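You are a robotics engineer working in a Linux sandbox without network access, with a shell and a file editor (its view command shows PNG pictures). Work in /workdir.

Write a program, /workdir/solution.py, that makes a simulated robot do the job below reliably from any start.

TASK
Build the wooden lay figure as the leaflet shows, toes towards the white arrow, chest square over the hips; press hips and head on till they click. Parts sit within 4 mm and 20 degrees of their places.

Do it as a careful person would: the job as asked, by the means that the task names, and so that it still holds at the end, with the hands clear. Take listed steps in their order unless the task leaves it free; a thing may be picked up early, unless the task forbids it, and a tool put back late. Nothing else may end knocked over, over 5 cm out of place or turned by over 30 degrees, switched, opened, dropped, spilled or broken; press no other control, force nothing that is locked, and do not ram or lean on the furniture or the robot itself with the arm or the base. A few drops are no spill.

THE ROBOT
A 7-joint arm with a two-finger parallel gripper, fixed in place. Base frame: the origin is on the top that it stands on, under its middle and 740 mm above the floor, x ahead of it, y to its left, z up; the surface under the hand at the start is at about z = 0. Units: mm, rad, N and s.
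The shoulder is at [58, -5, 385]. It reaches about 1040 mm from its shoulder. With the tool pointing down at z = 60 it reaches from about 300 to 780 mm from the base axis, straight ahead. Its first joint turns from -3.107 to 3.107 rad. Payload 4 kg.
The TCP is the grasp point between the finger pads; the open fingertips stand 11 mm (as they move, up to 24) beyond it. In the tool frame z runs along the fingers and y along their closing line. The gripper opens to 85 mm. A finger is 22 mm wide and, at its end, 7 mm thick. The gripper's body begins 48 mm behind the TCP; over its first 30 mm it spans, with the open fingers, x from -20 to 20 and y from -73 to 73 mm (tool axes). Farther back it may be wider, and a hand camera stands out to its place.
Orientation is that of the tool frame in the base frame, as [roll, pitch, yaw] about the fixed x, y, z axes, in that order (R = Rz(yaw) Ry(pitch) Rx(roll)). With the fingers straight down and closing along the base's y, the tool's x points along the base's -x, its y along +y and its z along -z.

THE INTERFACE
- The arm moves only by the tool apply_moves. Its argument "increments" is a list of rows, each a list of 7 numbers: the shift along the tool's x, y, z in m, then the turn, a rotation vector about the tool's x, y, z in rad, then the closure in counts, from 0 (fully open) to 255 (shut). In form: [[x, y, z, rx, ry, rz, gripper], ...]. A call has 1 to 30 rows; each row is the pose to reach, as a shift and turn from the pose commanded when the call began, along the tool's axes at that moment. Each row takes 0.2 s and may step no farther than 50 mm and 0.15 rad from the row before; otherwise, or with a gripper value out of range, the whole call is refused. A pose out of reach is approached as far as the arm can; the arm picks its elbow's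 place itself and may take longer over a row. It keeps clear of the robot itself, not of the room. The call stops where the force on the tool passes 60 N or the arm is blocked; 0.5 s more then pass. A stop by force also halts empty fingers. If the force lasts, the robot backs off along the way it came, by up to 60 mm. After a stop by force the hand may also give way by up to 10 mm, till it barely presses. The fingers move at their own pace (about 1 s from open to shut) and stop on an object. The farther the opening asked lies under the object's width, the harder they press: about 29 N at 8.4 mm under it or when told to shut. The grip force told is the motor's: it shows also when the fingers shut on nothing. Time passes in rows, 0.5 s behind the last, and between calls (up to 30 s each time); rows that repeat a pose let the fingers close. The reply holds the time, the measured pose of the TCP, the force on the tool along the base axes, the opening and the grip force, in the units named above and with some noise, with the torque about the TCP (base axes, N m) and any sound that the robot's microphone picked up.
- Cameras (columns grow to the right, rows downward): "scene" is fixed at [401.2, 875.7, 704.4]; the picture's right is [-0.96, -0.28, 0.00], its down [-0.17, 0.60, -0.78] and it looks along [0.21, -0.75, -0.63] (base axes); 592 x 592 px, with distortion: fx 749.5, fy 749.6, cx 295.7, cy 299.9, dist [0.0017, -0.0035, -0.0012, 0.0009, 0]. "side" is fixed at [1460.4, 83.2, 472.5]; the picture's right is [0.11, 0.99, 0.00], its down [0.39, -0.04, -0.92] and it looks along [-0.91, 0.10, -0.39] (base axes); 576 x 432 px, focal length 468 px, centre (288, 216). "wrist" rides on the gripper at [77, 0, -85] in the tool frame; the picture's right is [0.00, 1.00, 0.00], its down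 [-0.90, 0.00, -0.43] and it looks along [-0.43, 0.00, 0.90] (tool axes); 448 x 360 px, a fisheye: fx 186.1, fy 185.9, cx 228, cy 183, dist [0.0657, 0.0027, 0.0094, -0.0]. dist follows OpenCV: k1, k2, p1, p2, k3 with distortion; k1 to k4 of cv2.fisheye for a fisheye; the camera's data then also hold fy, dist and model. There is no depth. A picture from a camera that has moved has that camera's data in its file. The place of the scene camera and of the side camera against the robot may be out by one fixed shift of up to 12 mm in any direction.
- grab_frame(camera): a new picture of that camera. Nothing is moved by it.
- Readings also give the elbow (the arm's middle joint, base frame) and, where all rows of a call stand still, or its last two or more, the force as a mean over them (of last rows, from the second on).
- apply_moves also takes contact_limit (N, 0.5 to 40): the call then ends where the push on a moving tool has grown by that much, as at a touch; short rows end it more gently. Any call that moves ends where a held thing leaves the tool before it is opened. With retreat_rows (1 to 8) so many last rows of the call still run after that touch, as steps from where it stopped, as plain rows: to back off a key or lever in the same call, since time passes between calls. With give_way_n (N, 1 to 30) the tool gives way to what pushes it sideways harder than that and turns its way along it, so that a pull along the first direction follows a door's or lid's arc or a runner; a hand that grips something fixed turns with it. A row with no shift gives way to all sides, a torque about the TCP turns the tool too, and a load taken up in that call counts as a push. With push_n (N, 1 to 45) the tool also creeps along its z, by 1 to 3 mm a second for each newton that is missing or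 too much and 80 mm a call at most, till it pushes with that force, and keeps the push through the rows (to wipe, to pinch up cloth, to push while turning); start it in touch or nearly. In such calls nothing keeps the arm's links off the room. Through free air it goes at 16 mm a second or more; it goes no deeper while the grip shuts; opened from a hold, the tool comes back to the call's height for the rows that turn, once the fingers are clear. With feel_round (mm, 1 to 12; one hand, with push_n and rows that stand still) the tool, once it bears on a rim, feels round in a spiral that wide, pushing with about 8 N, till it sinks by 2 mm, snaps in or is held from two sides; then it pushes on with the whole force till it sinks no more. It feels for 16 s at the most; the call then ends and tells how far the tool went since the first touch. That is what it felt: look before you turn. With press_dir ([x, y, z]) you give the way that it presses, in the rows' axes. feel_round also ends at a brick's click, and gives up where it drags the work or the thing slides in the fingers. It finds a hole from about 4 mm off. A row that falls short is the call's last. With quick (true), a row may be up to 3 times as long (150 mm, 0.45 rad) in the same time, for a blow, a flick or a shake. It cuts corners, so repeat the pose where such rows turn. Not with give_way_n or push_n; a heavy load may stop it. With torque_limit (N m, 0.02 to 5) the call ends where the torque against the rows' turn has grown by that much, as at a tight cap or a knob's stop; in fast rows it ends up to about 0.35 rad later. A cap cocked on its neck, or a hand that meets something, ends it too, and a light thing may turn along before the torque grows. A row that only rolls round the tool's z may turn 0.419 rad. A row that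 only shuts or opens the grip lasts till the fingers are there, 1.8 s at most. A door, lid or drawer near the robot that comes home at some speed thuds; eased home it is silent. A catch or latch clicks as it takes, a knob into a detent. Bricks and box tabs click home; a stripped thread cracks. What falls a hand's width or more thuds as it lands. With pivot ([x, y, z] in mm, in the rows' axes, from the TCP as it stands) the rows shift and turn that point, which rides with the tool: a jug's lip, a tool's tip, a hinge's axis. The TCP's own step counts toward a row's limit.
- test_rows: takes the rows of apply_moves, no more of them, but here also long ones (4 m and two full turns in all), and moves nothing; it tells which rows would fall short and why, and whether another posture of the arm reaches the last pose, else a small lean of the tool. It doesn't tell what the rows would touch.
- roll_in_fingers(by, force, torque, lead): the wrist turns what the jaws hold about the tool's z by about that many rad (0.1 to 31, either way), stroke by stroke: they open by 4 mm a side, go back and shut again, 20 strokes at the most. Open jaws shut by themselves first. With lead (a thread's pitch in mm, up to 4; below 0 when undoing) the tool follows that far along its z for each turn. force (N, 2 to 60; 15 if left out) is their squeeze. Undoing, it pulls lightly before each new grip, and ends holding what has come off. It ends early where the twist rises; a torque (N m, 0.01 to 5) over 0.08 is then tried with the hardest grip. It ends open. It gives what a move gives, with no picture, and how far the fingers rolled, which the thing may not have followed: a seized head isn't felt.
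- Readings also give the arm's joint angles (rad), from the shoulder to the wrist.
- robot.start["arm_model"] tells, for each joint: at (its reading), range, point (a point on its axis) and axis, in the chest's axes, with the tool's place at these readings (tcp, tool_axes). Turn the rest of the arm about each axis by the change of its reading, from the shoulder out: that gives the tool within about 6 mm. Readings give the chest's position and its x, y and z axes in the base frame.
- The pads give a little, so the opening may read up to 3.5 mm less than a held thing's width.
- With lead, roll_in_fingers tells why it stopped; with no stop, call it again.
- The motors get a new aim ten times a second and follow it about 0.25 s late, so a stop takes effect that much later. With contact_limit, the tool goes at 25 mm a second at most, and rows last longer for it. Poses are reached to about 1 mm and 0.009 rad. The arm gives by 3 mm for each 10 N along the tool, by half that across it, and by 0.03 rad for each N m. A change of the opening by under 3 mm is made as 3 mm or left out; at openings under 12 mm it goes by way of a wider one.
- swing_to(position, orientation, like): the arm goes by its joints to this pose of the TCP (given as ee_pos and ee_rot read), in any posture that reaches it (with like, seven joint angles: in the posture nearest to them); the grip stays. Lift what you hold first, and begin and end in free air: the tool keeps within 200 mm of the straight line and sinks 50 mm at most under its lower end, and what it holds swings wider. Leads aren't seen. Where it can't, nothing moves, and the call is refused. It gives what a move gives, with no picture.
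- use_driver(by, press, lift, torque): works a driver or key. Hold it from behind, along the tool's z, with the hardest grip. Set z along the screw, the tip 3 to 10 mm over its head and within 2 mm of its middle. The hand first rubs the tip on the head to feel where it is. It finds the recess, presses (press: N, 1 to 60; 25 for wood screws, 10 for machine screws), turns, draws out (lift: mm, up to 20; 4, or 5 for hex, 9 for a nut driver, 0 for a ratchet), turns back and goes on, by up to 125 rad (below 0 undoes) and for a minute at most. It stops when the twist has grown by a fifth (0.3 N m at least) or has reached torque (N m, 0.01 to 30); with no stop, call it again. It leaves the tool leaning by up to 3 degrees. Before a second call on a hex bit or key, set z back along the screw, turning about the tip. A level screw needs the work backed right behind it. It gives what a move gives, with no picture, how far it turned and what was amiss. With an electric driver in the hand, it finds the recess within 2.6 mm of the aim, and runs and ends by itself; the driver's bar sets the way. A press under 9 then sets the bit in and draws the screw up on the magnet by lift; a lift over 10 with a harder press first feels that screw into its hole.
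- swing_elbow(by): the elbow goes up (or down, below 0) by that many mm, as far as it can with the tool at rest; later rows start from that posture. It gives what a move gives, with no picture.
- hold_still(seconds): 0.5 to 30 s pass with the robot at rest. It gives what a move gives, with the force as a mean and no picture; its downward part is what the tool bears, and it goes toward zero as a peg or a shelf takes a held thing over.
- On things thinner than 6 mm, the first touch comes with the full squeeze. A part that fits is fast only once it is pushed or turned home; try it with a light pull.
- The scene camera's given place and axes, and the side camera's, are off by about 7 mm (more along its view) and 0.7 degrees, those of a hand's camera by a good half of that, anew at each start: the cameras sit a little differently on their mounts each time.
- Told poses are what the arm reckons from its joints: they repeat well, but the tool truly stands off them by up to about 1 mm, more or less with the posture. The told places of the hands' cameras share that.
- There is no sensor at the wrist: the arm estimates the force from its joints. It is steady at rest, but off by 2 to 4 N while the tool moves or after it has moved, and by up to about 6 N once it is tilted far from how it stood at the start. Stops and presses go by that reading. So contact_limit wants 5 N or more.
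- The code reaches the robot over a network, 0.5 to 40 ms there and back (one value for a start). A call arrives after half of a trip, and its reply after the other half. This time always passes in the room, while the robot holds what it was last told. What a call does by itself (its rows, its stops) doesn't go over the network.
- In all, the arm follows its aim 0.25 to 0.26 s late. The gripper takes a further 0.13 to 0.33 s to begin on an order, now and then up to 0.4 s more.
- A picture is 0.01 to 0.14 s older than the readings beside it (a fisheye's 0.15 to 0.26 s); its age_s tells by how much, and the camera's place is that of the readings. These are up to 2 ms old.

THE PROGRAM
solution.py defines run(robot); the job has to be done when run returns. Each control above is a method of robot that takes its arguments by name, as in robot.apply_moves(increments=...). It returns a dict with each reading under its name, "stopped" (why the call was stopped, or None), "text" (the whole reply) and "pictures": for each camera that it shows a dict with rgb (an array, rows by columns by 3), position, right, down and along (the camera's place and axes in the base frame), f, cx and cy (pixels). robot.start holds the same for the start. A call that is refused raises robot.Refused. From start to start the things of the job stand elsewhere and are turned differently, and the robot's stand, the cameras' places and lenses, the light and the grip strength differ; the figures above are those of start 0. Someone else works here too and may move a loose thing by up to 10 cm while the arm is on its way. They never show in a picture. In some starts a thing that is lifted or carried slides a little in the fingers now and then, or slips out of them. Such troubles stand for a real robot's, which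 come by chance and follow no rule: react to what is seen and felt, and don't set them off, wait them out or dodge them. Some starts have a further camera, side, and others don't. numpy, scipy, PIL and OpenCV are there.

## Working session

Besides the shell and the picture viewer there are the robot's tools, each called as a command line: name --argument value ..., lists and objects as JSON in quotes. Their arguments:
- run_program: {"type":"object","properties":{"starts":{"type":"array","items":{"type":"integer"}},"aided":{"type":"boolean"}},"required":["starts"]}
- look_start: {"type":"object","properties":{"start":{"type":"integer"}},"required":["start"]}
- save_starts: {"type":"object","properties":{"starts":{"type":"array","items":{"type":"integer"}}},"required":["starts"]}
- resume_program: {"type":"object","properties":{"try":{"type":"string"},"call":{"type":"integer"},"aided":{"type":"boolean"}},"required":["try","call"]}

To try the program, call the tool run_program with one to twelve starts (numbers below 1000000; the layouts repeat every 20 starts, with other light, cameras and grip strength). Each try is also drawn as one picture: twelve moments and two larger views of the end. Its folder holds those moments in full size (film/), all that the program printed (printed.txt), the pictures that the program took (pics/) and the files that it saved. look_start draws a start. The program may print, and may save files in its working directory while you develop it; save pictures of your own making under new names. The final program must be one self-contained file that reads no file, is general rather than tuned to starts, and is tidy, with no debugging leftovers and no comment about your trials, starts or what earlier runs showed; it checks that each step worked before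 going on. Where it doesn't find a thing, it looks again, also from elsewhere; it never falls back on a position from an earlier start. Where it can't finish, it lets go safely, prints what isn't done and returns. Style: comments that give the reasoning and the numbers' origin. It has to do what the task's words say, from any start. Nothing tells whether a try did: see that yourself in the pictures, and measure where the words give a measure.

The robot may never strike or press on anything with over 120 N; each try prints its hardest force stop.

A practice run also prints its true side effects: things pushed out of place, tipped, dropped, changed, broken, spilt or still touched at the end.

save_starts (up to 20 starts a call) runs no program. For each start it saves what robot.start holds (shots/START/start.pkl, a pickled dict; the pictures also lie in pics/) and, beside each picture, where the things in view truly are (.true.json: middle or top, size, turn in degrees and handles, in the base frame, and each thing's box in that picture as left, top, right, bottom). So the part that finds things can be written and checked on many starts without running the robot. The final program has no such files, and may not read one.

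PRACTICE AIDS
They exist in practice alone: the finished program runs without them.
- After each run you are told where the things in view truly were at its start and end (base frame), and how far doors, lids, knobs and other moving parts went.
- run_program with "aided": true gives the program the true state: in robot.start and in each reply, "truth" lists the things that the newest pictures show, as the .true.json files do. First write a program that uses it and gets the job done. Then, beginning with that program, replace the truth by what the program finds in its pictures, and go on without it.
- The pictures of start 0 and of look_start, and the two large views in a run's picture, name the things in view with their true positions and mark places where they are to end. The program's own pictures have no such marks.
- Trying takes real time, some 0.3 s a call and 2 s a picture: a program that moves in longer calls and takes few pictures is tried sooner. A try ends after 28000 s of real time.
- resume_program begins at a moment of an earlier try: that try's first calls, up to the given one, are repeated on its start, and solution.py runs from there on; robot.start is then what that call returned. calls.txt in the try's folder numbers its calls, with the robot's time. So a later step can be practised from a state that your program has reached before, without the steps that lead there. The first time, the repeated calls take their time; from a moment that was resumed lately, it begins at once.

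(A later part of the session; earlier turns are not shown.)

```bash
cd /workdir; cat src/j_plan.py
```

```text
# --------------------------------------------------------------------------
# Choosing a grasp that serves both for taking a part up and for setting it down.
# Choices are weighed by costs: 0 is an upright hand with room all round, 1 is about one real drawback.
# --------------------------------------------------------------------------

ALL_ROUND = [heading(yaw) for yaw in np.arange(24) * np.pi / 12]


def level_pinches(kind):
    """The pinches with a level closing line that a lying part offers: its two outermost points face each other."""
    hull, lying = SHAPES[kind].hull, rest_poses(kind)[0]
    for closing in [heading(yaw) @ lying[:3, :3] for yaw in np.arange(48) * np.pi / 24]:
        a, b = hull[np.argmax(hull @ closing)], hull[np.argmin(hull @ closing)]
        if angle(a - b, closing) < 0.3:  # well inside the friction cone of rubber on wood
            yield (a + b) / 2, [closing], (a - b) @ closing, 0.6


# Where a part can be pinched: (middle between the pads, closing lines, width, cost).
PINCHES = {
    "shin": [(41 * Z, ALL_ROUND, 18.2, 0), (31 * Z, [Z, -Z], 62.0, 0.6)],
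    "thigh": [(41 * Z, ALL_ROUND, 22.0, 0), (28 * Z, [Z, -Z], 56.0, 0.6)],
    "hips": [(9 * Z, [X, -X], 52.2, 0), (9 * Z, [Y, -Y], 31.4, 0),
             ([14, 0, 14], [Z, -Z], 28.0, 0.6), ([-14, 0, 14], [Z, -Z], 28.0, 0.6)],
    "ball": [(8 * Z, ALL_ROUND, 26.6, 0), (8 * Z, [Z, -Z], 16.0, 0.3)],
    "chest": [(40 * Z, [Y, -Y], 34.6, 0), (40 * Z, [X, -X], 57.8, 0.5), (25 * Z, [Z, -Z], 50.0, 0.6)],
    "arm": [([8.8, 0, 4], [X, -X], 28.4, 0), ([0, 0, -5.5], [Z, -Z], 33.0, 0.8),
            ([5, 0, 5.5], [Y, -Y], 13.8, 0), ([5, 0, 8], [Y, -Y], 13.8, 0.1),
            *[([LIMB_X, 0, z], ALL_ROUND, width, cost) for z, width, cost in
              ((-13, 14.4, 0.3), (-33, 12.6, 0.3), (-53, 12.0, 0.3), (-83, 11.0, 0.9))]],
    "head": [(28 * Z, ALL_ROUND, 27.8, 0), *level_pinches("head")],
}
# Where on the pad the pinch lies: (back from the tip, off the pad's middle, cost). Near an edge it holds worse.
PADS = [(depth, side, deep + 0.05 * abs(side)) for depth, deep in ((11, 0), (7.5, 0.15), (5, 0.45), (3.5, 0.9))
        for side in (0, -3.5, 3.5, -7, 7)] + [(2.5, -8.5, 2.0), (2.5, 8.5, 2.0)]
BACK_OFF = 45.0  # mm behind a grasp from which the hand comes in along its fingers
HOVER = 40.0     # mm over a part's way in at which the swings begin and end
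LET_GO = 7.0     # mm by which the fingers open to let go
SQUEEZE = 9.0    # mm under a part's width at which they press their hardest


class Place:
    """Where a part is to go: the poses that will do, and how far it slides down into them.

    drop is how far above its seat the part may be let go, where the fingers have no room lower down,
    and hover how far above it the swing ends.
    """

    def __init__(self, poses, depth=0.0, drop=0.0):
        self.poses, self.depth, self.drop, self.hover = poses, depth, drop, depth + HOVER


@dataclass
class Pick:
    """How to take a part: the tool's pose in the part's frame before and after the fingers shut, and
    the posture at BACK_OFF behind it."""
    cost: float
    reach: np.ndarray
    grasp: np.ndarray
    width: float
    opening: float
    posture: np.ndarray


@dataclass
class Put:
    """How to set a part down: which of the place's poses it gets, and the posture in which it hovers."""
    cost: float
    place: Place
    index: int
    drop: float
    posture: np.ndarray


@dataclass
class Plan:
    """How to move a part; lift is how far it is first raised straight up."""
    cost: float
    part: Body
    lift: float
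    pick: Pick
    put: Put


@functools.lru_cache(maxsize=None)
def grasp_table(kind):
    """Tool poses in the part's frame, with their widths and costs: a row for each way in, a column for each pad."""
    pinches = [(axes(closing, np.cross(closing, Z if abs(closing[2]) < 1 else X), middle) @ turn(Y * lean), width, cost)
               for middle, closings, width, cost in PINCHES[kind]
               for closing in closings for lean in np.arange(48) * np.pi / 24]
    poses = np.array([[pose @ shift([side, 0, depth - finger_tip(width)]) for depth, side, _ in PADS]
                      for pose, width, _ in pinches])
    widths, costs = np.array([pinch[1:] for pinch in pinches]).T
    return poses, widths, costs[:, None] + np.array(PADS)[:, 2]


def pinch_points(kind):
    """For each way in, the middle between the pads."""
    grasps, widths, _ = grasp_table(kind)
    return grasps[:, 0, :3, 3] + (finger_tip(widths) - PADS[0][0])[:, None] * grasps[:, 0, :3, 2]


def threading_costs(kind):
    """For each way in, what speaks against it where the part is to go on a rod or into a hole."""
    grasps = grasp_table(kind)[0][:, 0]
    sight = unit((grasps @ MOUNT)[:, :3, 3] - mouth(kind))
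    # A camera that looks across the bore has to judge the way in by distance, its weakest sense.
    costs = 1.2 * np.maximum(0, 0.6 - sight[:, 2])
    if kind == "arm":
        costs += 0.4 * (np.abs(sight[:, 1]) < 0.45 * sight[:, 0])  # the limb hides the pin
    # A push that passes the pinch at a distance turns the part between the pads.
    return costs + 0.07 * np.abs(np.sum(np.cross(pinch_points(kind), Z) * grasps[:, :3, 1], 1))


def askew(kind, pose, skew):
    """The grasp table's poses turned by skew about the upright line through each pinch.

    Fingers that shut from there swivel a lying part into line. That gives the hand new ways
    in where the part is far off or hemmed in.
    """
    grasps = grasp_table(kind)[0]
    if not skew:
        return grasps
    return np.array([turn(skew * pose[2, :3], pinch) for pinch in pinch_points(kind)])[:, None] @ grasps


def swept(width):
    """The room that the hand takes while it comes in or backs off along its fingers."""
    return hand_boxes(width) - [[0, 0, BACK_OFF], [0, 0, 0]]


@functools.lru_cache(maxsize=None)
def clears_itself(kind, way, pad):
    """Whether the hand can come in to a grasp of the table without meeting the part itself."""
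    grasps, widths, _ = grasp_table(kind)
    return any(Room.gap(grasps[way, pad], swept(widths[way] + 2 * spare), SHAPES[kind].sparse, 2) > 0.5
               for spare in (6.0, 2.5))


def tight(gap):
    """The cost of passing something at this distance; 1.5 mm is what pictures and arm may be off together."""
    return np.where(gap > 1.5, 3 / np.clip(gap, 1.5, 6) - 0.5, np.inf)


def parking(room, part, rests):
    """The rest poses, turned all round, at the four roomiest spots of the board within easy reach (540 mm)."""
    spots = apply(room.board.pose, grid(span(-270, 270, 20), span(-85, 85, 20), [BOARD_TOP]))
    free = cKDTree(room.points([part, "rim"])[:, :2]).query(spots[:, :2])[0] - part.shape.radius
    worth = np.where(free > 10, np.minimum(free, 70) - 0.2 * np.abs(np.linalg.norm(spots, axis=1) - 540), -np.inf)
    rests = [rest @ twin for rest in rests for twin in twins(part.kind)]
    poses = []
    for _ in range(4):
        if worth.max() > -np.inf:
            spot = spots[worth.argmax()]
            worth[np.linalg.norm(spots - spot, axis=1) < 90] = -np.inf
            poses += [shift(spot) @ turn(Z * yaw) @ rest for yaw in np.arange(12) * np.pi / 6 for rest in rests]
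    return np.array(poses).reshape(-1, 4, 4)


class Planner:
    """Searches for the grasps that bring a part to one of some places; it keeps what it has worked out.

    After a failure, unrest adds a random cost to each way in and each goal, so that the next try is a different one.
    """

    def __init__(self, driver, part, places, unrest=0.0, without=()):
        self.driver, self.room, self.kin, self.part, self.unrest = driver, driver.room, driver.kin, part, unrest
        self.grasps, self.widths, costs = grasp_table(part.kind)
        self.costs = costs + unrest * driver.random.random((len(costs), 1))
        if places[0].depth:
            self.costs += threading_costs(part.kind)[:, None]
        self.goals = [(place, index) for place in places for index in range(len(place.poses))]
        self.poses = np.concatenate([place.poses for place in places])
        self.whim = unrest * driver.random.random(len(self.poses))
        self.onward = self.rough_cost(self.poses @ self.grasps[:, None, 0])
        self.points = self.room.points([part, *without])
        self.near = self.room.around(self.points, self.poses[:, :3, 3])
        self.known = {}

    def rough_cost(self, tools):
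        """A quick rating of tool poses: upright is best; infinite where the arm or the table plainly rules them out."""
        wrist = tools[..., :3, 3] - self.kin.wrist * tools[..., :3, 2]
        stretch = np.linalg.norm(wrist - self.kin.points[1], axis=-1) / (self.kin.upper + self.kin.fore)
        up = tools[..., 2, :]
        lean, cant = np.arccos(np.clip(-up[..., 2], -1, 1)), np.abs(up[..., 1])  # of the fingers and the closing line
        lowest = np.minimum(up @ [-60, 0, -64, 1], up @ [100, 0, -80, 1])  # the corners of the hand's box and camera
        possible = (stretch > 0.3) & (stretch < 0.985) & (lean < 1.62) & (cant < 0.45) & (lowest > 0)
        return np.where(possible, 0.35 * lean ** 2 + 2 * cant + 8 * np.maximum(stretch - 0.9, 0), np.inf)

    def floor_cost(self, tools, width):
        return 0.4 * tight(self.room.floor_gaps(tools, hand_boxes(width)) + 0.4)

    def posture_for(self, way):
        """(cost, posture): the easiest posture from which the arm can follow this way of tool poses."""
        postures = self.kin.postures(way[0])
        for q in postures[np.argsort(self.driver.effort(postures) + 2 * self.kin.strain(postures))][:4]:
            followed = self.driver.track(q, way)
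            if followed is not None and self.room.arm_gap(followed, self.points) > 12:
                return self.kin.strain(followed).max(), q
        return np.inf, None

    def room_to_take(self, pose, reach, grasp, width, lift, near):
        """(cost, opening) for coming in over the part at this pose and lifting it."""
        best, tool = (np.inf, None), pose @ reach
        swivel = np.linalg.norm(rotvec(inv(reach) @ grasp))
        if swivel > 0.01 and self.room.gap(tool @ inv(grasp), self.part.shape.boxes, near, 2) < 0:
            return best
        # Askew, the part takes more room between the 22 mm wide pads.
        for spare in (6.0, 4.0, 2.5) + (8.5, 11.0) * int(swivel > 0.01):
            opening = min(width + 2 * spare, 85)
            boxes = swept(opening)
            if best[0] > tight(spare + 1):
                # The part itself and the table's height are better known than the neighbours.
                gap = min(self.room.gap(reach, boxes, self.part.shape.sparse, 6) + 1,
                          3 * self.room.floor_gap(tool, boxes), self.room.gap(tool, boxes, near, 6))
                best = min(best, (tight(gap), opening), key=lambda choice: choice[0])
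        rising = [shift(Z * height) @ tool for height in span(0, lift, 10)]
        return best if best[1] and self.room.gap(rising, hand_boxes(width), near, 2, 1.5) > 1.5 else (np.inf, None)

    def room_to_put(self, tool, width, place):
        """(cost, drop) for bringing the part down to its place and letting go of it."""
        best, boxes = (np.inf, None), swept(width + LET_GO)
        for drop in np.arange(0, place.drop + 0.1, 2.0):
            raised = shift(Z * drop) @ tool
            if best[0] > 0.08 * drop:
                gap = self.room.gap(raised, boxes, self.near, 6)
                cost = 0.08 * drop + tight(gap) + self.floor_cost(raised, width)[0]
                above = [shift(Z * height) @ tool for height in span(drop, place.hover, 10)]
                if cost < best[0] and self.room.gap(above, hand_boxes(width), self.near, 2, 1.5) > 1.5:
                    best = (cost, drop)
        return best

    def once(self, method, tool, *more):
        """The method's answer for a tool pose, worked out once: turned parts give the same poses many times over."""
        key = (method.__name__, np.round(tool + 1e-4, 2).tobytes())
            self.known[key] = method(tool, *more)

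    def blocked(self, tool, width, near):
        """Whether something is in the hand's way, wherever on the pads the pinch lies."""
        return self.room.gap(tool, swept(width + 5) + [[8.5, 0, 0], [-8.5, 0, -8.5]], near, 2) < 1.5

    def posture_to_put(self, tool, place, drop):
        high, low = (shift(Z * height) @ tool for height in (place.hover, drop))
        return self.posture_for([high, low, low @ shift(-BACK_OFF * Z)])

    def open_goals(self, way):
        """The twelve likeliest goals at which the hand has room when it holds the part by this way in."""
        def is_open(j):
            tool = shift(Z * self.goals[j][0].drop) @ self.poses[j] @ self.grasps[way, 0]
            return np.isfinite(self.onward[way, j]) and not self.once(self.blocked, tool, self.widths[way], self.near)

        if way not in self.known:
            self.known[way] = list(itertools.islice(filter(is_open, np.argsort(self.onward[way])), 12))
        return self.known[way]

    def put(self, grasp, width, budget=np.inf, goals=None):
        """The cheapest way under budget to set the part down from this grasp, or None.

        Goals that turn out to be beyond the arm are struck from the list.
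        """
        best, tools = None, self.poses @ grasp
        rough = self.rough_cost(tools) + self.whim
        goals = list(np.argsort(rough)) if goals is None else goals
        for j in goals[:]:
            place, index = self.goals[j]
            room, drop = self.once(self.room_to_put, tools[j], width, place) if rough[j] < budget else (np.inf, None)
            if rough[j] + room < budget:
                strain, posture = self.once(self.posture_to_put, tools[j], place, drop)
                if posture is None:
                    goals.remove(j)
                elif rough[j] + room + strain < budget:
                    best = Put(rough[j] + room + strain, place, index, drop, posture)
                    budget = best.cost - 0.05
        return best

    def direct(self, pose, lift=HOVER, budget=np.inf, patience=400, skew=0.0):
        """The cheapest way found under budget to bring the part from this pose to a place in one grasp, or None."""
        # First the ways in that the arm reaches at both ends; then the pads that stay off the table.
        reaches = askew(self.part.kind, pose, skew)
        first = self.costs + self.rough_cost(pose @ reaches[:, 0])[:, None]
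        second = self.onward.min(1)
        first[first.min(1) + second >= budget] = np.inf
        for i in np.flatnonzero(np.isfinite(first[:, 0])):
            first[i] += self.floor_cost(pose @ reaches[i], self.widths[i])
        # Pads of one way in tend to fail together, so its later pads wait till other ways were tried.
        bound = first + second[:, None]
        order = np.argsort(bound + 0.12 * np.argsort(np.argsort(first, 1), 1), None)
        near = self.room.around(self.points, apply(pose, [self.part.shape.middle]))
        best, shut = None, {}
        for i, pad in zip(*np.unravel_index(order[np.isfinite(bound.flat[order])], bound.shape)):
            if bound[i, pad] >= budget:
                continue
            reach, grasp, width = reaches[i, pad], self.grasps[i, pad], self.widths[i]
            if i not in shut:
                shut[i] = self.blocked(pose @ reaches[i, 0], width, near)
            if shut[i] or not clears_itself(self.part.kind, i, pad) or not self.open_goals(i):
                continue
            patience -= 1
            if patience < 0:
                break
            room, opening = self.room_to_take(pose, reach, grasp, width, lift, near)
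            put = self.put(grasp, width, budget - first[i, pad] - room, self.open_goals(i)) if opening else None
            if put:
                tool = pose @ reach
                strain, posture = self.posture_for([tool @ shift(-BACK_OFF * Z), tool, shift(Z * lift) @ tool])
                pick = Pick(first[i, pad] + room + strain, reach, grasp, width, opening, posture)
                shut[i] = posture is None
                if pick.cost + put.cost < budget:
                    best = Plan(pick.cost + put.cost, self.part, lift, pick, put)
                    budget, patience = best.cost - 0.05, min(patience, 60)
        return best

    def holds_good(self, plan):
        """Whether the hand still has room for the plan's grasp, now that things have been seen from close by."""
        near = self.room.around(self.points, [self.part.middle])
        pick = plan.pick
        room, opening = self.room_to_take(self.part.pose, pick.reach, pick.grasp, pick.width, plan.lift, near)
        pick.opening = opening or pick.opening
        return room < pick.cost + 0.7

    def detour(self, lift=HOVER, budget=np.inf, patience=24):
        """The first leg of the cheapest way found that sets the part down on the board for a new grasp, or None."""
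        poses = parking(self.room, self.part, safe_rests(self.part.kind))
        there = self.costs[:, :1] + self.rough_cost(poses @ self.grasps[:, None, 0])
        first = (self.rough_cost(self.part.pose @ self.grasps[:, 0])[:, None] + there).min(0)
        bound = first + (there + self.onward.min(1)[:, None]).min(0)
        best, order = None, bound.copy()
        for _ in range(patience):
            if not np.isfinite(order).any():
                break
            k = order.argmin()
            # Poses like one that was tried tend to fare alike, so they wait their turn.
            same_turn = np.sum(poses[:, :3, :3] * poses[k, :3, :3], (1, 2)) > 2.6  # within 37 degrees
            same_side_up = poses[:, 2, :3] @ poses[k, 2, :3] > 0.9
            order += 0.3 * same_turn + 0.1 * same_side_up
            order[k] = np.inf
            second = self.direct(poses[k], budget=budget - first[k], patience=120)
            if second:
                leg = Planner(self.driver, self.part, [Place([poses[k]])], self.unrest)
                plan = leg.direct(self.part.pose, lift, budget - second.cost, 200)
                if plan:
                    plan.cost += second.cost
                    best, budget = plan, plan.cost - 0.25
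        return best
```

```bash
cd /workdir; cat src/k_survey.py; cat w/lg.py w/mk.sh w/exp1.py w/sm.py w/tr.py w/pv.py w/ed.py
```

```text
# --------------------------------------------------------------------------
# Looking the table over
# --------------------------------------------------------------------------

def camera_poses(eye, target, rolls=12, dips=(0.0, 0.25, 0.5)):
    """Tool poses that put the wrist camera at eye and show target, clear of the fingers.

    A dip shows the target that far above the picture's middle. Gives (dip, pose) pairs.
    """
    straight = axes(X if abs(unit(target - eye)[0]) < 0.9 else Y, target - eye, eye)
    return [(dip, straight @ turn(Z * roll) @ turn(-X * dip) @ inv(MOUNT))
            for roll in np.arange(rolls) * 2 * np.pi / rolls for dip in dips]


class Survey:
    """Looks the table over: the board, the stand, what is in the way, and the camera's own mounting."""

    def __init__(self, driver):
        self.driver, self.room = driver, driver.room
        self.views = []  # the wrist camera's pictures of the first look
        self.scene = self.board = self.stand = self.leaflet = None
        self.holder, self.pins = Body("holder", np.eye(4)), Body("pins", np.eye(4))

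    def views_from(self, spots):
        """Pictures for (eye, target) pairs, each from as near to its eye as the arm gets.

        A pair may have a third entry: the direction in which the camera should stand off the hand.
        """
        views = []
        for eye, target, *side in spots:
            for nearer in (0, 50, 110):
                moved = eye + nearer * (0.3 * Z - unit(eye * [1, 1, 0]))
                choices = [(0.5 * abs(dip - 0.3) + 0.3 * angle(T[:3, 2], -Z)
                            + sum(1.5 * angle(T[:3, 0], way) for way in side), T)
                           for dip, T in camera_poses(moved, target)]
                if self.driver.go_to_any(choices):
                    views.append(self.driver.look())
                    break
        return views

    def find_board(self):
        """Find the board and the stand from high up: first roughly, then from right above."""
        driver, room, wrist = self.driver, self.room, self.driver.mountings["wrist"]
        # Till the leaflet is found, nothing below its height of 265 mm counts as free.
        room.clouds["unseen"] = grid(span(150, 1000, 15), span(-900, 900, 15), [268])
        driver.glide(shift(Z * max(0, 335 - driver.tool[2, 3])) @ driver.tool)
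        again, self.views, wrist.error = bool(self.views), [driver.look()], np.eye(4)
        if again:
            ways = map(heading, np.array([-0.6, 0, 0.6]) + driver.random.uniform(-0.3, 0.3))
            self.views += self.views_from((450 * way + 480 * Z, 560 * way) for way in ways)
        self.scene = driver.look("scene")
        board = find_board([self.scene, *self.views])
        self.views += self.views_from(apply(board.pose, [[x, 0, 430], [x / 2, 0, 0]]) for x in (-130, 130))
        board = find_board([self.scene, *self.views])
        fit([board], self.views, reaches=(8, 6, 4, 3), hold=standing, mounting=wrist)
        orient_board(self.views, board)
        self.board, self.stand = board, find_stand(self.views[-2:], board)
        self.settle((4, 3, 2))
        room.board, room.stand = self.board, self.stand
        self.find_leaflet()
        # Till the parts and the cloth are found, nothing below their height counts as free.
        room.clouds["unseen"] = apply(board.pose, grid(span(-650, 650, 15), span(-250, 350, 15), [115]))
        self.note_fixtures()

    def settle(self, reaches):
        """Fit stand, board and the wrist camera's mounting to all pictures. A wrong place matches under 40%."""
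        wrist = self.driver.mountings["wrist"]
        matches = fit([self.stand, self.board], self.views, (), reaches, hold=standing, mounting=wrist)
        note("settle", matches)
        if matches.min() < 0.6:
            raise Trouble("the board and the stand were not made out")

    def find_leaflet(self):
        """Where the leaflet is not made out for sure, all the strip behind the board is kept out of."""
        self.leaflet = find_leaflet([self.scene, *self.views], self.board)
        self.room.clouds["strip"] = apply(self.board.pose, box_points([-400, 150, 0], [400, 380, 265], 12))
        if fit([self.leaflet], self.views, reaches=(8, 6, 4, 2), hold=standing)[0] > 0.4:
            del self.room.clouds["strip"]

    def note_fixtures(self):
        self.holder.pose = self.pins.pose = self.board.pose
        self.room.note(self.holder, self.pins, self.stand, self.leaflet)
        rim = box_points([*-BOARD_HALF, BOARD_TOP], [*BOARD_HALF, BOARD_TOP], 3)
        self.room.clouds["rim"] = apply(self.board.pose, rim[np.isclose(np.abs(rim[:, :2]), BOARD_HALF).any(1)])

    def calibrate(self):
        """See the stand from four sides, the hand rolled and tilted differently each time."""
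        middle = apply(self.stand.pose, 60 * Z)
        sides = [self.stand.pose[:3, :3] @ heading(np.pi / 4 + k * np.pi / 2) for k in range(4)]
        self.views += self.views_from((middle + 120 * side + 180 * Z, middle, side) for side in sides)
        self.settle((6, 4, 3, 2, 2))
        # Only the arrow tells the stand's front from its back, and it shows best in these pictures.
        turned = [Body("stand", self.stand.pose @ turn(Z * yaw)) for yaw in (0, np.pi)]
        self.stand.pose = turned[fit(turned, self.views, reaches=(2,), hold=standing).argmax()].pose

    def around(self, spot):
        """Pictures of a spot and 150 mm round it, from four sides."""
        return self.views_from((spot * [1, 1, 0] + 90 * heading(k * np.pi / 2) + 250 * Z, spot) for k in range(4))

    def circle(self, stand, top):
        """Pictures of a figure of this height: from four sides above its top, and from two before its feet."""
        spots = [(k * np.pi / 2 + np.pi / 4, top + 50, top - 70) for k in range(4)]
        spots += [(yaw - np.pi / 2, 170, 60) for yaw in (-0.7, 0.7) if top > 180]
        return self.views_from(apply(stand, [160 * heading(yaw) + Z * eye, Z * target]) for yaw, eye, target in spots)

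    def overview(self, length=350, back=105, front=-125):
        """Pictures from 285 mm up, in two rows along the board, by default to 30 mm past its ends."""
        spots = [(x, y) for y, way in ((back, -1), (front, 1)) for x in way * span(-length, length, 175)]
        return self.views_from(apply(self.board.pose, [[x, y, 285], [0.85 * x, 0.6 * y, 0]]) for x, y in spots)

    def first_look(self):
        """Find all that stands on the table but the parts; gives the pictures in which to look for those."""
        self.find_board()
        far = len(self.views)
        self.calibrate()
        self.views += self.overview()
        self.settle((3, 2, 2))
        if "strip" in self.room.clouds:
            self.find_leaflet()
        self.note_fixtures()
        self.room.clouds["cloth"] = find_cloth(self.views[far:], self.board)
        del self.room.clouds["unseen"]
        return self.views[far:]


import sys
exec(open('/workdir/w/core.py').read()); exec(open('/workdir/w/dev_hook.py').read())
from mont import mont
def draw(b,w,others=(),size=130,s=3,at=None):
    bs=b if isinstance(b,list) else [b]
    c=w.project(bs[0].middle if at is None else at); o=np.round(c)-size//2
    im=cv2.warpAffine(w.rgb[...,::-1].copy(),np.float32([[s,0,-o[0]*s],[0,s,-o[1]*s]]),(int(size*s),int(size*s)),flags=cv2.INTER_CUBIC)
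    for b in bs:
      for u in (w.project(b.outline(w,others)[0])-o)*s: cv2.circle(im,tuple(np.round(u*8).astype(int)),5,(255,0,0),-1,cv2.LINE_AA,3)
    return im
class Lazy(dict):
    def __getitem__(s,n):
        v=dict.__getitem__(s,n)
        if isinstance(v,Frozen): v=v.thaw(); s[n]=v
        return v
def L(run):
    D=undump(f'/workdir/runs/{run}/log.pkl'); D['V']=Lazy({(v.d['n'] if isinstance(v,Frozen) else v.n):v for v in D['views']}); D['R']={x[0]:x[3] for x in D['log']}; return D
def CK(run,n):
    import glob,re
    c=max(c for c in (int(re.findall(r'ck(\d+)',f)[0]) for f in glob.glob(f'/workdir/runs/{run}/ck*.pkl')) if c<=n)
    return undump(f'/workdir/runs/{run}/ck{c}.pkl')
def show(log,a,b):
    for n,name,k,r in log:
        if a<=n<=b and name!='grab_frame':
            inc=k.get('increments'); kk={x:y for x,y in k.items() if x not in('increments','like','orientation')}
            print(n,name[:5],(len(inc),(np.array(inc[-1][:6])*1000).round(1)) if inc else '',kk,r.get('clock'),r.get('ee_pos'),r.get('ee_rot'),r.get('force'),r.get('gripper_width'),extra(r)[:300])
cd /workdir; sh w/bld.sh; cat w/core.py w/dev_hook.py w/${1:-exp1}.py > solution.py; python -m py_compile solution.py

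RESUME=None
CAP=1500
_next=Job.next_step
def next_step(s):
    if Rec.me.n>CAP: note('END cap'); return None
    step=_next(s)
    if not step: note('END')
    elif s.figure: s.watch.survey.views=[]; dump(s,'ck%d.pkl'%Rec.me.n)
    return step
Job.next_step=next_step
def run(robot):
    t=time.time()
    if RESUME:
        robot=Rec(robot,RESUME[1]); job=undump('/workdir/runs/%s/ck%d.pkl'%RESUME); job.driver.reading=robot.start
    else:
        robot=Rec(robot); job=Job(robot)
    try:
        try: job.work()
        finally: job.finish()
    except Exception: traceback.print_exc()
    finally:
        dump(dict(job=job,log=robot.log,views=ALLVIEWS),'log.pkl'); print(round(time.time()-t),round(robot.t))
import sys,re,glob,os
# compact story of a run: plans, probes, presses, troubles
for run in sorted(os.path.basename(d) for a in sys.argv[1:] for d in glob.glob('/workdir/runs/'+a+'*')):
    out=[];pr=0;push=None
    for l in open(f'/workdir/runs/{run}/notes.txt'):
        w=l.split()
        if len(w)<2: continue
        k=w[1]
        if k=='probe': pr+=1; continue
        if k=='push': push=w[4]; continue
        if pr>1: out.append('p%d'%pr)
        pr=0
        if k=='PLAN': out.append('| %s %s%s %s'%(w[0],w[2][:5] if w[3] in('Seat','Place') else '','>B' if w[3]=='Place' else '',w[-3]))
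        elif k=='pressed': out.append('%s@%s'%('click' if w[2]=='True' else 'NOCLICK',push))
        elif k=='seated' and float(w[4])<.85: out.append('ok%s'%w[4])
        elif k in('TROUBLE','LOST','MEND','REVIEW','END','DROP','PUT'): out.append('[%s %s]'%(w[0],' '.join(w[1+(k=='TROUBLE'):])[:60]))
        elif k=='found' and int(w[0])>80: out.append('found '+w[2])
    p=open(f'/workdir/runs/{run}/printed.txt').read()
    print(run,' '.join(out),p[-600:] if 'Traceback' in p else '')
from lg import *
def track(D,name):
    """truth of parts with this name near the stand, whenever it changes"""
    last=None
    for n,_,_,r in D['log']:
        t=[(np.round(x['centre']).astype(int).tolist(),int(x['yaw'])) for x in r.get('truth',[]) if name in x['name']]
        if t and t!=last: print(n,t); last=t
if __name__=='__main__':
    D=L(sys.argv[1]); track(D,sys.argv[2])
from lg import *
import json,glob
def pics(run,mounting,width=35):
    V={}
    for f in glob.glob(f'/workdir/runs/{run}/pics/*_wrist.json'):
        n=int(os.path.basename(f).split('_')[0])
        V[n]=(f,)
    class Z(dict):
        def get1(s,n,width=width):
            f=V[n][0]; p=json.load(open(f)); p['rgb']=cv2.imread(f[:-4]+'png')[...,::-1]
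            v=View(p,mounting,width); v.n=n; return v
    z=Z(V); return z
def sub(f,a,b,n=1):
    f='/workdir/src/'+f
    s=open(f).read(); assert s.count(a)==n,(f,a,s.count(a)); open(f,'w').write(s.replace(a,b))
def cut(f,a,b,new):
    f='/workdir/src/'+f
    s=open(f).read(); assert s.count(a)==1,(f,a,s.count(a)); i=s.index(a); j=s.index(b,i+1) if b else len(s); open(f,'w').write(s[:i]+new+s[j:])
```

```bash
cd /workdir; cat src/d_shape.py; cat src/i_parts.py
```

```text
# --------------------------------------------------------------------------
# Shapes of the things
# --------------------------------------------------------------------------

WOODS = ("light", "dark")


class Loft:
    """A solid through cross-sections along its own z axis.

    Each section is (z, half-width in x[, half-width in y[, middle in y]]); power 2 makes it
    an ellipse, a high power a rectangle.
    """

    def __init__(self, colour, sections, power=2.0, place=np.eye(4), sides=32):
        self.colour, self.power, self.place = colour, power, place
        self.sections = np.array([(list(s) + [s[1], 0][len(s) - 2:]) for s in sections], float)
        ends = self.sections[[0, -1]] * [1, 0.001, 0.001, 1]
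        z, rx, ry, middle = np.vstack([ends[0], self.sections, ends[1]]).T[..., None]
        t = np.arange(sides) * 2 * np.pi / sides
        size = (np.abs(np.cos(t)) ** power + np.abs(np.sin(t)) ** power) ** (1 / power)
        mesh = np.stack([rx * np.cos(t) / size, ry * np.sin(t) / size + middle, z + 0 * t], -1)
        self.mesh = mesh = apply(place, mesh)
        self.middle = (mesh.min((0, 1)) + mesh.max((0, 1))) / 2
        self.radius = np.linalg.norm(mesh - self.middle, axis=2).max()
        onward = np.roll(mesh, -1, 1)
        self.normals = unit(np.cross(onward[1:] - mesh[:-1], mesh[1:] - onward[:-1]))
        self.middles = (mesh[1:] + onward[:-1]) / 2
        # Every edge of the mesh, with the two faces that meet in it.
        index = np.arange(mesh.shape[0] * sides).reshape(-1, sides)
        self.edges = np.vstack([
            np.stack([index[1:-1], np.roll(index[1:-1], -1, 1), index[:-2], index[1:-1]], -1).reshape(-1, 4),
            np.stack([index[:-1], index[1:], np.roll(index[:-1], 1, 1), index[:-1]], -1).reshape(-1, 4)])

    def inside(self, points):
        x, y, z = np.moveaxis(apply(inv(self.place), points), -1, 0)
        heights = self.sections[:, 0]
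        rx, ry, middle = (np.interp(z, heights, column) for column in self.sections.T[1:])
        hit = (z > heights[0]) & (z < heights[-1]) & (np.abs(x) < rx) & (np.abs(y - middle) < ry)
        hit[hit] = np.abs(x / rx)[hit] ** self.power + np.abs((y - middle) / ry)[hit] ** self.power < 1
        return hit

    def hides(self, eye, points, colours):
        """Whether the solid stands before the points; or behind those of its own wood, where no edge shows."""
        rays = unit(points - eye)
        nearest = rays @ (self.middle - eye)
        close = np.linalg.norm(eye + nearest[:, None] * rays - self.middle, axis=1) < self.radius
        hit = np.zeros(len(points), bool)
        if close.any():
            same = np.logical_and(self.colour in WOODS, np.asarray(colours) == self.colour)
            farthest = np.where(same, np.inf, np.linalg.norm(points - eye, axis=1) - 1.5)[close, None]
            depth = nearest[close, None] + span(-self.radius, self.radius, max(2.5, self.radius / 30))
            within = self.inside(eye + depth[..., None] * rays[close, None])
            hit[close] = (within & (depth > 0) & (depth < farthest)).any(1)
        return hit

    def outline(self, eye, step):
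        """Points of the outline as seen from eye, about step rad apart, with their outward normals."""
        normals, corners = self.normals.reshape(-1, 3), self.mesh.reshape(-1, 3)
        facing = np.sum(normals * (eye - self.middles.reshape(-1, 3)), 1) > 0
        a, b, left, right = self.edges[facing[self.edges[:, 2]] != facing[self.edges[:, 3]]].T
        length = np.concatenate([[0], np.cumsum(angle(corners[a] - eye, corners[b] - eye))])
        along = np.interp(np.arange(step / 2, length[-1], step), length, np.arange(len(length)))
        i = along.astype(int)
        edge = corners[b[i]] - corners[a[i]]
        points = corners[a[i]] + (along - i)[:, None] * edge
        out = unit(np.cross(edge, points - eye))
        return points, out * np.sign(np.sum(out * (normals[left[i]] + normals[right[i]]), 1))[:, None]

    def surface(self, step):
        """Points all over the solid, about step mm apart."""
        mesh = self.mesh
        for axis in (0, 1):
            mesh = np.moveaxis(np.concatenate([mesh, mesh[:, :1]], 1) if axis else mesh, axis, 0)
            mesh = np.concatenate([np.linspace(a, b, int(np.linalg.norm(b - a, axis=-1).max() / step * 2) + 2)
                                   for a, b in zip(mesh, mesh[1:])])
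        return thin(mesh.reshape(-1, 3), step)


class Shape:
    """A rigid thing made of lofts; holes are (mouth, outward direction), marks are flat painted lofts."""

    def __init__(self, lofts, holes=(), marks=(), step=2.0):
        self.lofts, self.holes, self.marks = lofts, holes, marks
        self.points = np.vstack([loft.surface(step) for loft in lofts])
        self.tree, self.sparse = cKDTree(self.points), thin(self.points, 3.0)
        corners = np.vstack([loft.mesh.reshape(-1, 3) for loft in lofts])
        # Boxes round slices of about 20 mm stand in for the shape where it is carried.
        slices = [piece for points in (loft.surface(step) for loft in lofts)
                  for piece in np.array_split(points[np.argsort(points[:, 2])], int(np.ptp(points[:, 2]) / 20) + 1)]
        self.boxes = np.array([[piece.min(0), piece.max(0)] for piece in slices])
        self.hull = corners[ConvexHull(corners).vertices]
        self.middle = (corners.min(0) + corners.max(0)) / 2
        self.half = corners.max(0) - self.middle
        self.radius = np.linalg.norm(corners - self.middle, axis=1).max()

    def inside(self, points):
        return np.any([loft.inside(points) for loft in self.lofts], 0)

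    def hides(self, eye, points, colours):
        return np.any([loft.hides(eye, points, colours) for loft in self.lofts], 0)

    def outline(self, eye, step):
        """The edges that show from eye, about step rad apart: points, outward normals, and each point's colour."""
        found = []
        for loft in [*self.lofts, *self.marks]:
            points, normals = loft.outline(eye, step)
            free = ~self.hides(eye, points + 0.8 * normals, loft.colour)
            found.append((points[free], normals[free], np.full(free.sum(), loft.colour)))
        return [np.concatenate(column) for column in zip(*found)]


def block(colour, low, high):
    half, middle = np.subtract(high, low) / 2, np.add(high, low) / 2
    return Loft(colour, [(-half[2], *half[:2]), (half[2], *half[:2])], 200, shift(middle), sides=8)


def rod(low, high, x=0.0, y=0.0):
    return Loft("steel", [(low, 1.2), (low + 1, 1.8), (high - 1, 1.8), (high, 1.2)], place=shift([x, y, 0]), sides=12)


# All sizes were measured on calibrated close-ups. A part's frame is the one that it has in the
# standing figure: z up along its bore or pin, the toes towards -y, the origin where it seats.
BORE = 2.4                          # radius of the holes
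LEG_X, SHOULDER_X = 12.4, 21.0      # from the figure's middle to a leg rod and to a shoulder hole
LIMB_X = 17.6                       # from an arm's pin out to its limb
BOARD_TOP, DISC_TOP, ROD_TOP = 9.0, 25.0, 150.0
DISC_RADIUS = 50.0                  # of the disc's flat top
BOARD_HALF = np.array([320.0, 135.0])
FORWARD, OUTWARD = axes(Z, -Y), axes(Z, X)
ARROW = Loft("white", [(35.3, 12.8, 0.15), (48.5, 0.1, 0.15)], 200, shift(DISC_TOP * Z) @ FORWARD, 8)
SHAPES = {
    "shin": Shape([Loft("light", [(0, 7.2), (6, 7.4), (17.3, 6.2), (33.7, 8.3), (41, 9.1), (62, 7.2)]),
                   Loft("light", [(7, 7.5, 5.9, 5.9), (29.5, 7.2, 2.4, 2.4)], 10, FORWARD)],
                  [(62 * Z, Z), (0 * Z, -Z)]),
    "thigh": Shape([Loft("dark", [(0, 5.8), (5, 7.7)]),
                    Loft("light", [(5, 7.7), (9.4, 8), (22, 9.1), (39.5, 11), (49.8, 10.4), (56, 7.9)])],
                   [(56 * Z, Z)]),
    "hips": Shape([Loft("light", [(0, 22.7, 13.7), (4.5, 26, 15.7), (14.6, 25.9, 15.6), (27.7, 19.2, 11.1)], 2.6),
                   rod(27, 102)], [(x * X, -Z) for x in (-LEG_X, LEG_X)]),
    "ball": Shape([Loft("dark", [(0, 9), (2.1, 10.9), (4.7, 12.5), (8, 13.3), (11.3, 12.5), (13.9, 10.9), (16, 9)])],
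                  [(16 * Z, Z), (0 * Z, -Z)]),
    "chest": Shape([Loft("light", [(0, 18.3, 11.4), (13.3, 23.1, 13.9), (32.6, 28.2, 17), (44.9, 29, 17.5),
                                   (50, 28.5, 17.2)], 2.6)],
                   [(x * X + 50 * Z, Z) for x in (-SHOULDER_X, 0, SHOULDER_X)] + [(0 * Z, -Z)]),
    "arm": Shape([Loft("light", [(-94.1, 2.2), (-88.3, 5.4), (-79.4, 5.5), (-73.3, 4.3), (-52.9, 6.1), (-46.2, 5.4),
                                 (-13, 7.3), (0, 6.1)], place=shift(LIMB_X * X)),
                  Loft("dark", [(-5.3, 5.8, 4.5, 5.5), (-4.1, 6.8, 5.5, 5.5), (16, 6.8, 5.5, 5.5),
                                (21.5, 5.3, 3.4, 3.2)], 8, OUTWARD),
                  rod(-22, 0.5)]),
    "head": Shape([Loft("light", [(0, 7.3), (10.5, 7.3), (15.1, 10.8), (23, 13.3), (27.7, 14.1), (34.3, 13.3),
                                  (40.9, 9.1), (43, 3.5)])], [(0 * Z, -Z)]),
    # The stand, the board and the leaflet have their origins on the table.
    "stand": Shape([Loft("black", [(BOARD_TOP, 55), (21.2, 55), (DISC_TOP, DISC_RADIUS)], sides=96),
                    rod(DISC_TOP - 1, ROD_TOP, -LEG_X), rod(DISC_TOP - 1, ROD_TOP, LEG_X)],
                   marks=[ARROW], step=2.5),
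    "board": Shape([block("grey", [*-BOARD_HALF, BOARD_TOP - 1], [*BOARD_HALF, BOARD_TOP])], step=50),
    # On the board: a T-shaped holder and the pins on which the parts may be kept.
    "holder": Shape([block("light", [240, 41, BOARD_TOP], [260, 59, 87]),
                     block("light", [220, 40, 87], [280, 60, 109])], step=4),
    "pins": Shape([rod(BOARD_TOP, BOARD_TOP + height, x, y) for x, y, height in
                   [(-250, 60, 22), (-140, -60, 22), (150, 70, 22), (140, -60, 22),
                    (-140 - LEG_X, 60, 8), (-140 + LEG_X, 60, 8), (250, -70, 8)]]),
    # A wedge; its origin is the middle of its front edge.
    "leaflet": Shape([Loft("white", [(0, 210, 96, 96), (265, 210, 2, 141)], 200, sides=8)], step=12),
}
PARTS = {"shin": 2, "thigh": 2, "hips": 1, "ball": 1, "chest": 1, "arm": 2, "head": 1}
ROUND = ("thigh", "ball", "head")  # turned on a lathe: alike all round
# Hips and chest have no front or back, and the ball has no top.
TWINS = {"hips": [np.eye(4), turn(np.pi * Z)], "chest": [np.eye(4), turn(np.pi * Z)],
         "ball": [np.eye(4), turn(np.pi * X, 8 * Z)]}
# The directions in a part that can point down when it is at rest.
RESTS = {"shin": [(0, 0, -1), (1, 0, -0.03), (-1, 0, -0.03)], "thigh": [(0, 0, -1), (0, -1, -0.09), (0, 0, 1)],
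         "hips": [(0, 1, 0.15), (0, 0, -1)], "ball": [(0, 0, -1), (0, -1, 0)],
         "chest": [(0, 0, -1), (0, 1, -0.17), (0, 0, 1)], "arm": [(0, 1, -0.02), (0, -1, -0.02)],
         "head": [(0, -1, -0.25), (0, 0, -1)]}


def mouth(kind):
    """The point of a part that goes in first: the tip of an arm's pin, or the lower end of a bore."""
    return -22 * Z if kind == "arm" else 0 * Z


def twins(kind):
    return TWINS.get(kind, [np.eye(4)])


def spins(kind):
    """The turns of a round part about its axis, in steps of 15 degrees."""
    return [turn(Z * yaw) for yaw in np.arange(24 if kind in ROUND else 1) * np.pi / 12]


def alike(kind):
    """The turns that leave a part looking the same."""
    return [spin @ twin for spin in spins(kind) for twin in twins(kind)]


def nearest_alike(kind, pose, model):
    """Of the poses that put a part just where this pose does, the one most like the model."""
    poses = [pose @ twin for twin in twins(kind)]
    if kind in ROUND:
        poses = [axes(model[:3, 1], T[:3, 2], T[:3, 3]) for T in poses]
    return max(poses, key=lambda T: np.sum(T[:3, :3] * model[:3, :3]))


def grounded(kind, pose):
    """The pose shifted so that the part touches a level top at z = 0, its middle over the origin."""
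    shape = SHAPES[kind]
    return shift(-np.append(apply(pose, shape.middle)[:2], apply(pose, shape.hull)[:, 2].min())) @ pose


def rest_poses(kind):
    """The ways in which a part may rest on a level top."""
    return [grounded(kind, axes(Y if down[1] == 0 else X, -np.array(down, float)).T) for down in RESTS[kind]]


def safe_rests(kind):
    """The ways to set a part down: the ball would roll off its side, and nothing is better off upside down."""
    return [rest for rest in rest_poses(kind) if rest[2, 2] > (0.9 if kind == "ball" else -0.9)]


# --------------------------------------------------------------------------
# Finding the parts: try their outlines all over the table, then fit the likeliest places.
# Only edges count, since light and colour cast can give wood, board and table the same colour.
# --------------------------------------------------------------------------

# 300 directions spread evenly over the sphere, on a spiral that turns by the golden angle.
SIGHTS = np.array([np.sqrt(1 - z * z) * heading(2.39996 * k) + z * Z for k, z in enumerate(np.linspace(-1, 1, 300))])
SLANTS = 12  # edge directions that are told apart
PAD = 60     # px round an edge map, for outlines that leave the picture


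@functools.lru_cache(maxsize=None)
def outline_table(kind):
    """For each of SIGHTS, 40 points of the part's outline and 40 just outside them; thin steel counts a third."""
    shape, table = SHAPES[kind], []
    for sight in SIGHTS:
        points, normals, colours = shape.outline(shape.middle + 280 * sight, 0.006)
        keep = np.flatnonzero((colours != "steel") | (np.arange(len(points)) % 3 == 0))
        keep = keep[np.linspace(0, len(keep) - 1, 40).astype(int)]
        table.append([points[keep], points[keep] + 0.5 * normals[keep]])
    return np.array(table)


def edge_maps(view):
    """For each slant, how surely (0 to 250) such an edge lies within a pixel; all above the grain count alike."""
    lab, field = cv2.GaussianBlur(view.lab, (0, 0), 0.6), view.open_field()
    slope = np.gradient(lab, axis=1) + 1j * np.gradient(lab, axis=0)
    power = (np.abs(slope) ** 2).sum(2)
    # Squaring doubles the angle, so that it doesn't matter which side of an edge is the brighter.
    edges = (slope ** 2).sum(2) / (ndimage.maximum_filter(power, 5) + 4 * np.median(power[field]) + 1e-3)
    edges = np.pad(edges * field, PAD)
    # An edge counts for the slants within 27 degrees of its own: 0.6 is the cosine of twice that.
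    maps = [(edges * np.exp(-2j * np.pi * k / SLANTS)).real - 0.6 * np.abs(edges) for k in range(SLANTS)]
    return np.uint8(250 * ndimage.maximum_filter(np.maximum(maps, 0) / 0.4, (1, 3, 3)))


def turned_rests(kind):
    """A part's rest poses at all yaws that look different, in steps that move its ends by 5 mm."""
    poses = []
    for rest in rest_poses(kind):
        upright = abs(rest[2, 2]) > 0.9
        full = 0.1 if upright and kind in ROUND else np.pi if upright and kind in TWINS else 2 * np.pi
        poses += [turn(Z * yaw) @ rest for yaw in np.arange(0, full, 5 / SHAPES[kind].radius)]
    return np.array(poses)


def scan(kind, maps, board, low, high):
    """Poses of a part in a box (low and high x and y in the board's frame), best supported by edges first.

    The box is cut into tiles of 45 mm, over which an outline keeps its shape and only shifts.
    """
    poses, table, found = turned_rests(kind), outline_table(kind), []
    for corner in grid(np.arange(low[0], high[0], 45), np.arange(low[1], high[1], 45), [0]):
        spots = corner + grid(range(0, 45, 3), range(0, 45, 3), [0])
        # Near the board's rim a part may lie half on it.
        spots[:, 2] = BOARD_TOP * np.clip(0.5 + (BOARD_HALF - np.abs(spots[:, :2])).min(1) / 30, 0, 1)
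        spots = apply(board.pose, spots)
        middle, score = spots.mean(0), 0
        views = nearest_views(maps, middle, 4)
        if len(views) < 2:
            continue
        for view in views:
            outlines = table[((view.eye - middle) @ poses[:, :3, :3] @ SIGHTS.T).argmax(1)]
            uv = view.project(outlines @ poses[:, None, :3, :3].swapaxes(2, 3) + poses[:, None, None, :3, 3] + middle)
            slants = np.round(np.angle((uv[:, 1] - uv[:, 0]) @ [1, 1j]) * SLANTS / np.pi) % SLANTS
            edges = maps[view]
            cells = np.round(uv[:, 0] + PAD) @ [1, edges.shape[2]] + slants * edges[0].size
            moves = np.round(view.project(spots + 15 * Z) - view.project(middle + 15 * Z)) @ [1, edges.shape[2]]
            score = score + edges.take(np.int32(cells)[..., None] + np.int32(moves), mode="clip").sum(1, np.int32)
        found += [(score[i].max() / len(views), shift(spots[score[i].argmax()]) @ poses[i])
                  for i in np.argsort(-score.max(1))[:12]]
    return np.array([pose for _, pose in sorted(found, key=lambda one: -one[0])]).reshape(-1, 4, 4)


def pose_gap(kind, pose, poses):
    """How far the ends of a part lie apart between poses; turns that leave it looking the same don't count."""
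    shape = SHAPES[kind]
    ends = shape.middle + shape.half * np.vstack([np.eye(3), -np.eye(3)])[[2, 5] if kind in ROUND else slice(None)]
    there = ends @ poses[..., :3, :3].swapaxes(-1, -2) + poses[..., None, :3, 3]
    return np.min([np.linalg.norm(there - apply(pose @ twin, ends), axis=-1).max(-1) for twin in twins(kind)], 0)


def nearest_views(views, point, count=5):
    """The nearest pictures that show the point; past the second, none from much farther off than the first."""
    seeing = sorted(((np.linalg.norm(view.eye - point), view) for view in views if view.shows(point[None], 12)[0]),
                    key=lambda pair: pair[0])
    return [view for i, (distance, view) in enumerate(seeing[:count]) if i < 2 or distance < 1.55 * seeing[0][0]]


def rivals(body):
    """Poses that fill nearly the same room as the body's, and so may be mistaken for it."""
    if body.kind == "arm":
        others = [turn(Z * roll, LIMB_X * X) for roll in np.radians([30, 60, 120, 150, 180, 210, 240, 300, 330])]
        others += [shift(6 * Z), shift(-6 * Z), turn(np.pi * X, -41 * Z), turn(np.pi * Y, [LIMB_X, 0, -41])]
    elif body.kind == "shin":
        others = [turn(Z * roll) for roll in np.arange(1, 6) * np.pi / 3]
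    elif body.kind in ("head", "ball"):
        middle = (27 if body.kind == "head" else 8) * Z
        others = [turn(tilt * heading(k * np.pi / 2), middle) for tilt in (0.35, 0.8) for k in range(4)]
    else:
        others = [turn(np.pi * X, 13 * Z if body.kind == "hips" else body.shape.middle)]
    return [Body(body.kind, body.pose @ other) for other in others]


def best_fit(body, views, others):
    """Fit the body and its rivals to the pictures, and keep the pose that matches best."""
    before = body.pose
    for _ in range(3):
        tried = [body] + rivals(body)
        matches = [fit([one], views, others, (4, 3, 2, 2), (4, 0.2))[0] for one in tried]
        best = int(np.argmax(np.add(matches, 0.01 * (np.arange(len(tried)) == 0))))
        body.pose, body.match = tried[best].pose, matches[best]
        if best == 0:
            break
    body.pose = nearest_alike(body.kind, body.pose, before)
    return body


def tidy(part):
    """Give a round part the frame that rest_poses would: the ball's z axis up, and a lying one's y axis up."""
    if part.kind == "ball" and part.pose[2, 2] < 0:
        part.pose = part.pose @ TWINS["ball"][1]
    if part.kind in ROUND and abs(part.pose[2, 2]) < 0.99:
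        part.pose = axes(Z, part.pose[:3, 2], part.pose[:3, 3])
    return part


def best_guess(kind, poses, count, views, others):
    """Fit the first count distinct poses that are free of the other bodies; gives the best match, or None."""
    tried = []
    while len(tried) < count and len(poses):
        body = Body(kind, poses[0])
        poses = poses[pose_gap(kind, body.pose, poses) > 0.25 * body.shape.radius]
        if not any(body.overlaps(other) for other in others):
            body.match = fit([body], nearest_views(views, body.middle), others, (4, 3, 2, 2), (4, 0.2))[0]
            tried.append(body)
    tried = [body for body in tried if body.match > 0.5 and body.seen > 40]
    best = max(tried, key=lambda body: body.match, default=None)
    return best and tidy(best_fit(best, nearest_views(views, best.middle), others))


def find_parts(views, board, low, high, wanted, known):
    """The wanted parts (a list of kinds) that are found in the box, and the best guess at each kind that is not.

    A true part shows an edge along 80% of its outline or more; clutter gives 60% at the most.
    """
    maps = {view: edge_maps(view) for view in views}
    poses = {kind: scan(kind, maps, board, low, high) for kind in set(wanted)}
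    found, guesses, wanted = [], {}, list(wanted)
    # A small part's outline may fit a piece of a large one, so the large and the plain cases go first.
    for good, count in ((0.88, 5), (0.7, 14)):
        for kind in ("chest", "hips", "shin", "thigh", "head", "arm", "ball"):
            while kind in wanted:
                best = guesses[kind] = best_guess(kind, poses[kind], count, views, known + found)
                if not best or best.match < good or any(best.overlaps(other) for other in known + found):
                    break
                found.append(best)
                wanted.remove(kind)
    return found, [guesses[kind] for kind in set(wanted) if guesses[kind]]


def yellow_map(view):
    """Where the picture shows yellow cloth, whose green is nearer to its red than that of wood."""
    logs = log_colour(view, 0.7)
    yellow = np.uint8((logs @ [-1, 2, -1] > 0.36) | (np.exp(logs) @ [-1, 2, -1] > 42))
    yellow = cv2.morphologyEx(yellow, cv2.MORPH_OPEN, np.ones((9, 9)))
    return ndimage.binary_fill_holes(cv2.morphologyEx(yellow, cv2.MORPH_CLOSE, np.ones((15, 15))))


def find_cloth(views, board):
    """Points all over the yellow shirts (under 70 mm high), with a low rim of 16 mm for a board under them."""
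    ticks = np.arange(-680, 681, 8.0), np.arange(-230, 380, 8.0), np.arange(6, 71, 8.0)
    points = apply(board.pose, grid(*ticks))
    # Cloth is where the pictures agree on yellow; near ones count more.
    values = np.array([on_picture(view, yellow_map(view), points) for view in views])
    weights = np.isfinite(values) / np.array([np.linalg.norm(points - view.eye, axis=1) ** 3 for view in views])
    cloth = ((weights * np.nan_to_num(values)).sum(0) > 0.55 * weights.sum(0)) & (np.isfinite(values).sum(0) > 1)
    cloth = cloth.reshape([len(t) for t in ticks])
    # It lies on the table, and covers more of it than the largest part does (35 cells).
    patches = ndimage.label(ndimage.binary_opening(cloth[..., :3].any(2), np.ones((3, 3))))[0]
    cloth &= ((patches > 0) & (np.bincount(patches.ravel())[patches] > 50))[..., None]
    cloth = np.flip(np.logical_or.accumulate(np.flip(cloth, 2), 2), 2)
    cloth[..., 0] = ndimage.binary_dilation(cloth[..., 0], np.ones((5, 5)))
    return points[(cloth & ~ndimage.binary_erosion(cloth)).ravel()]
```

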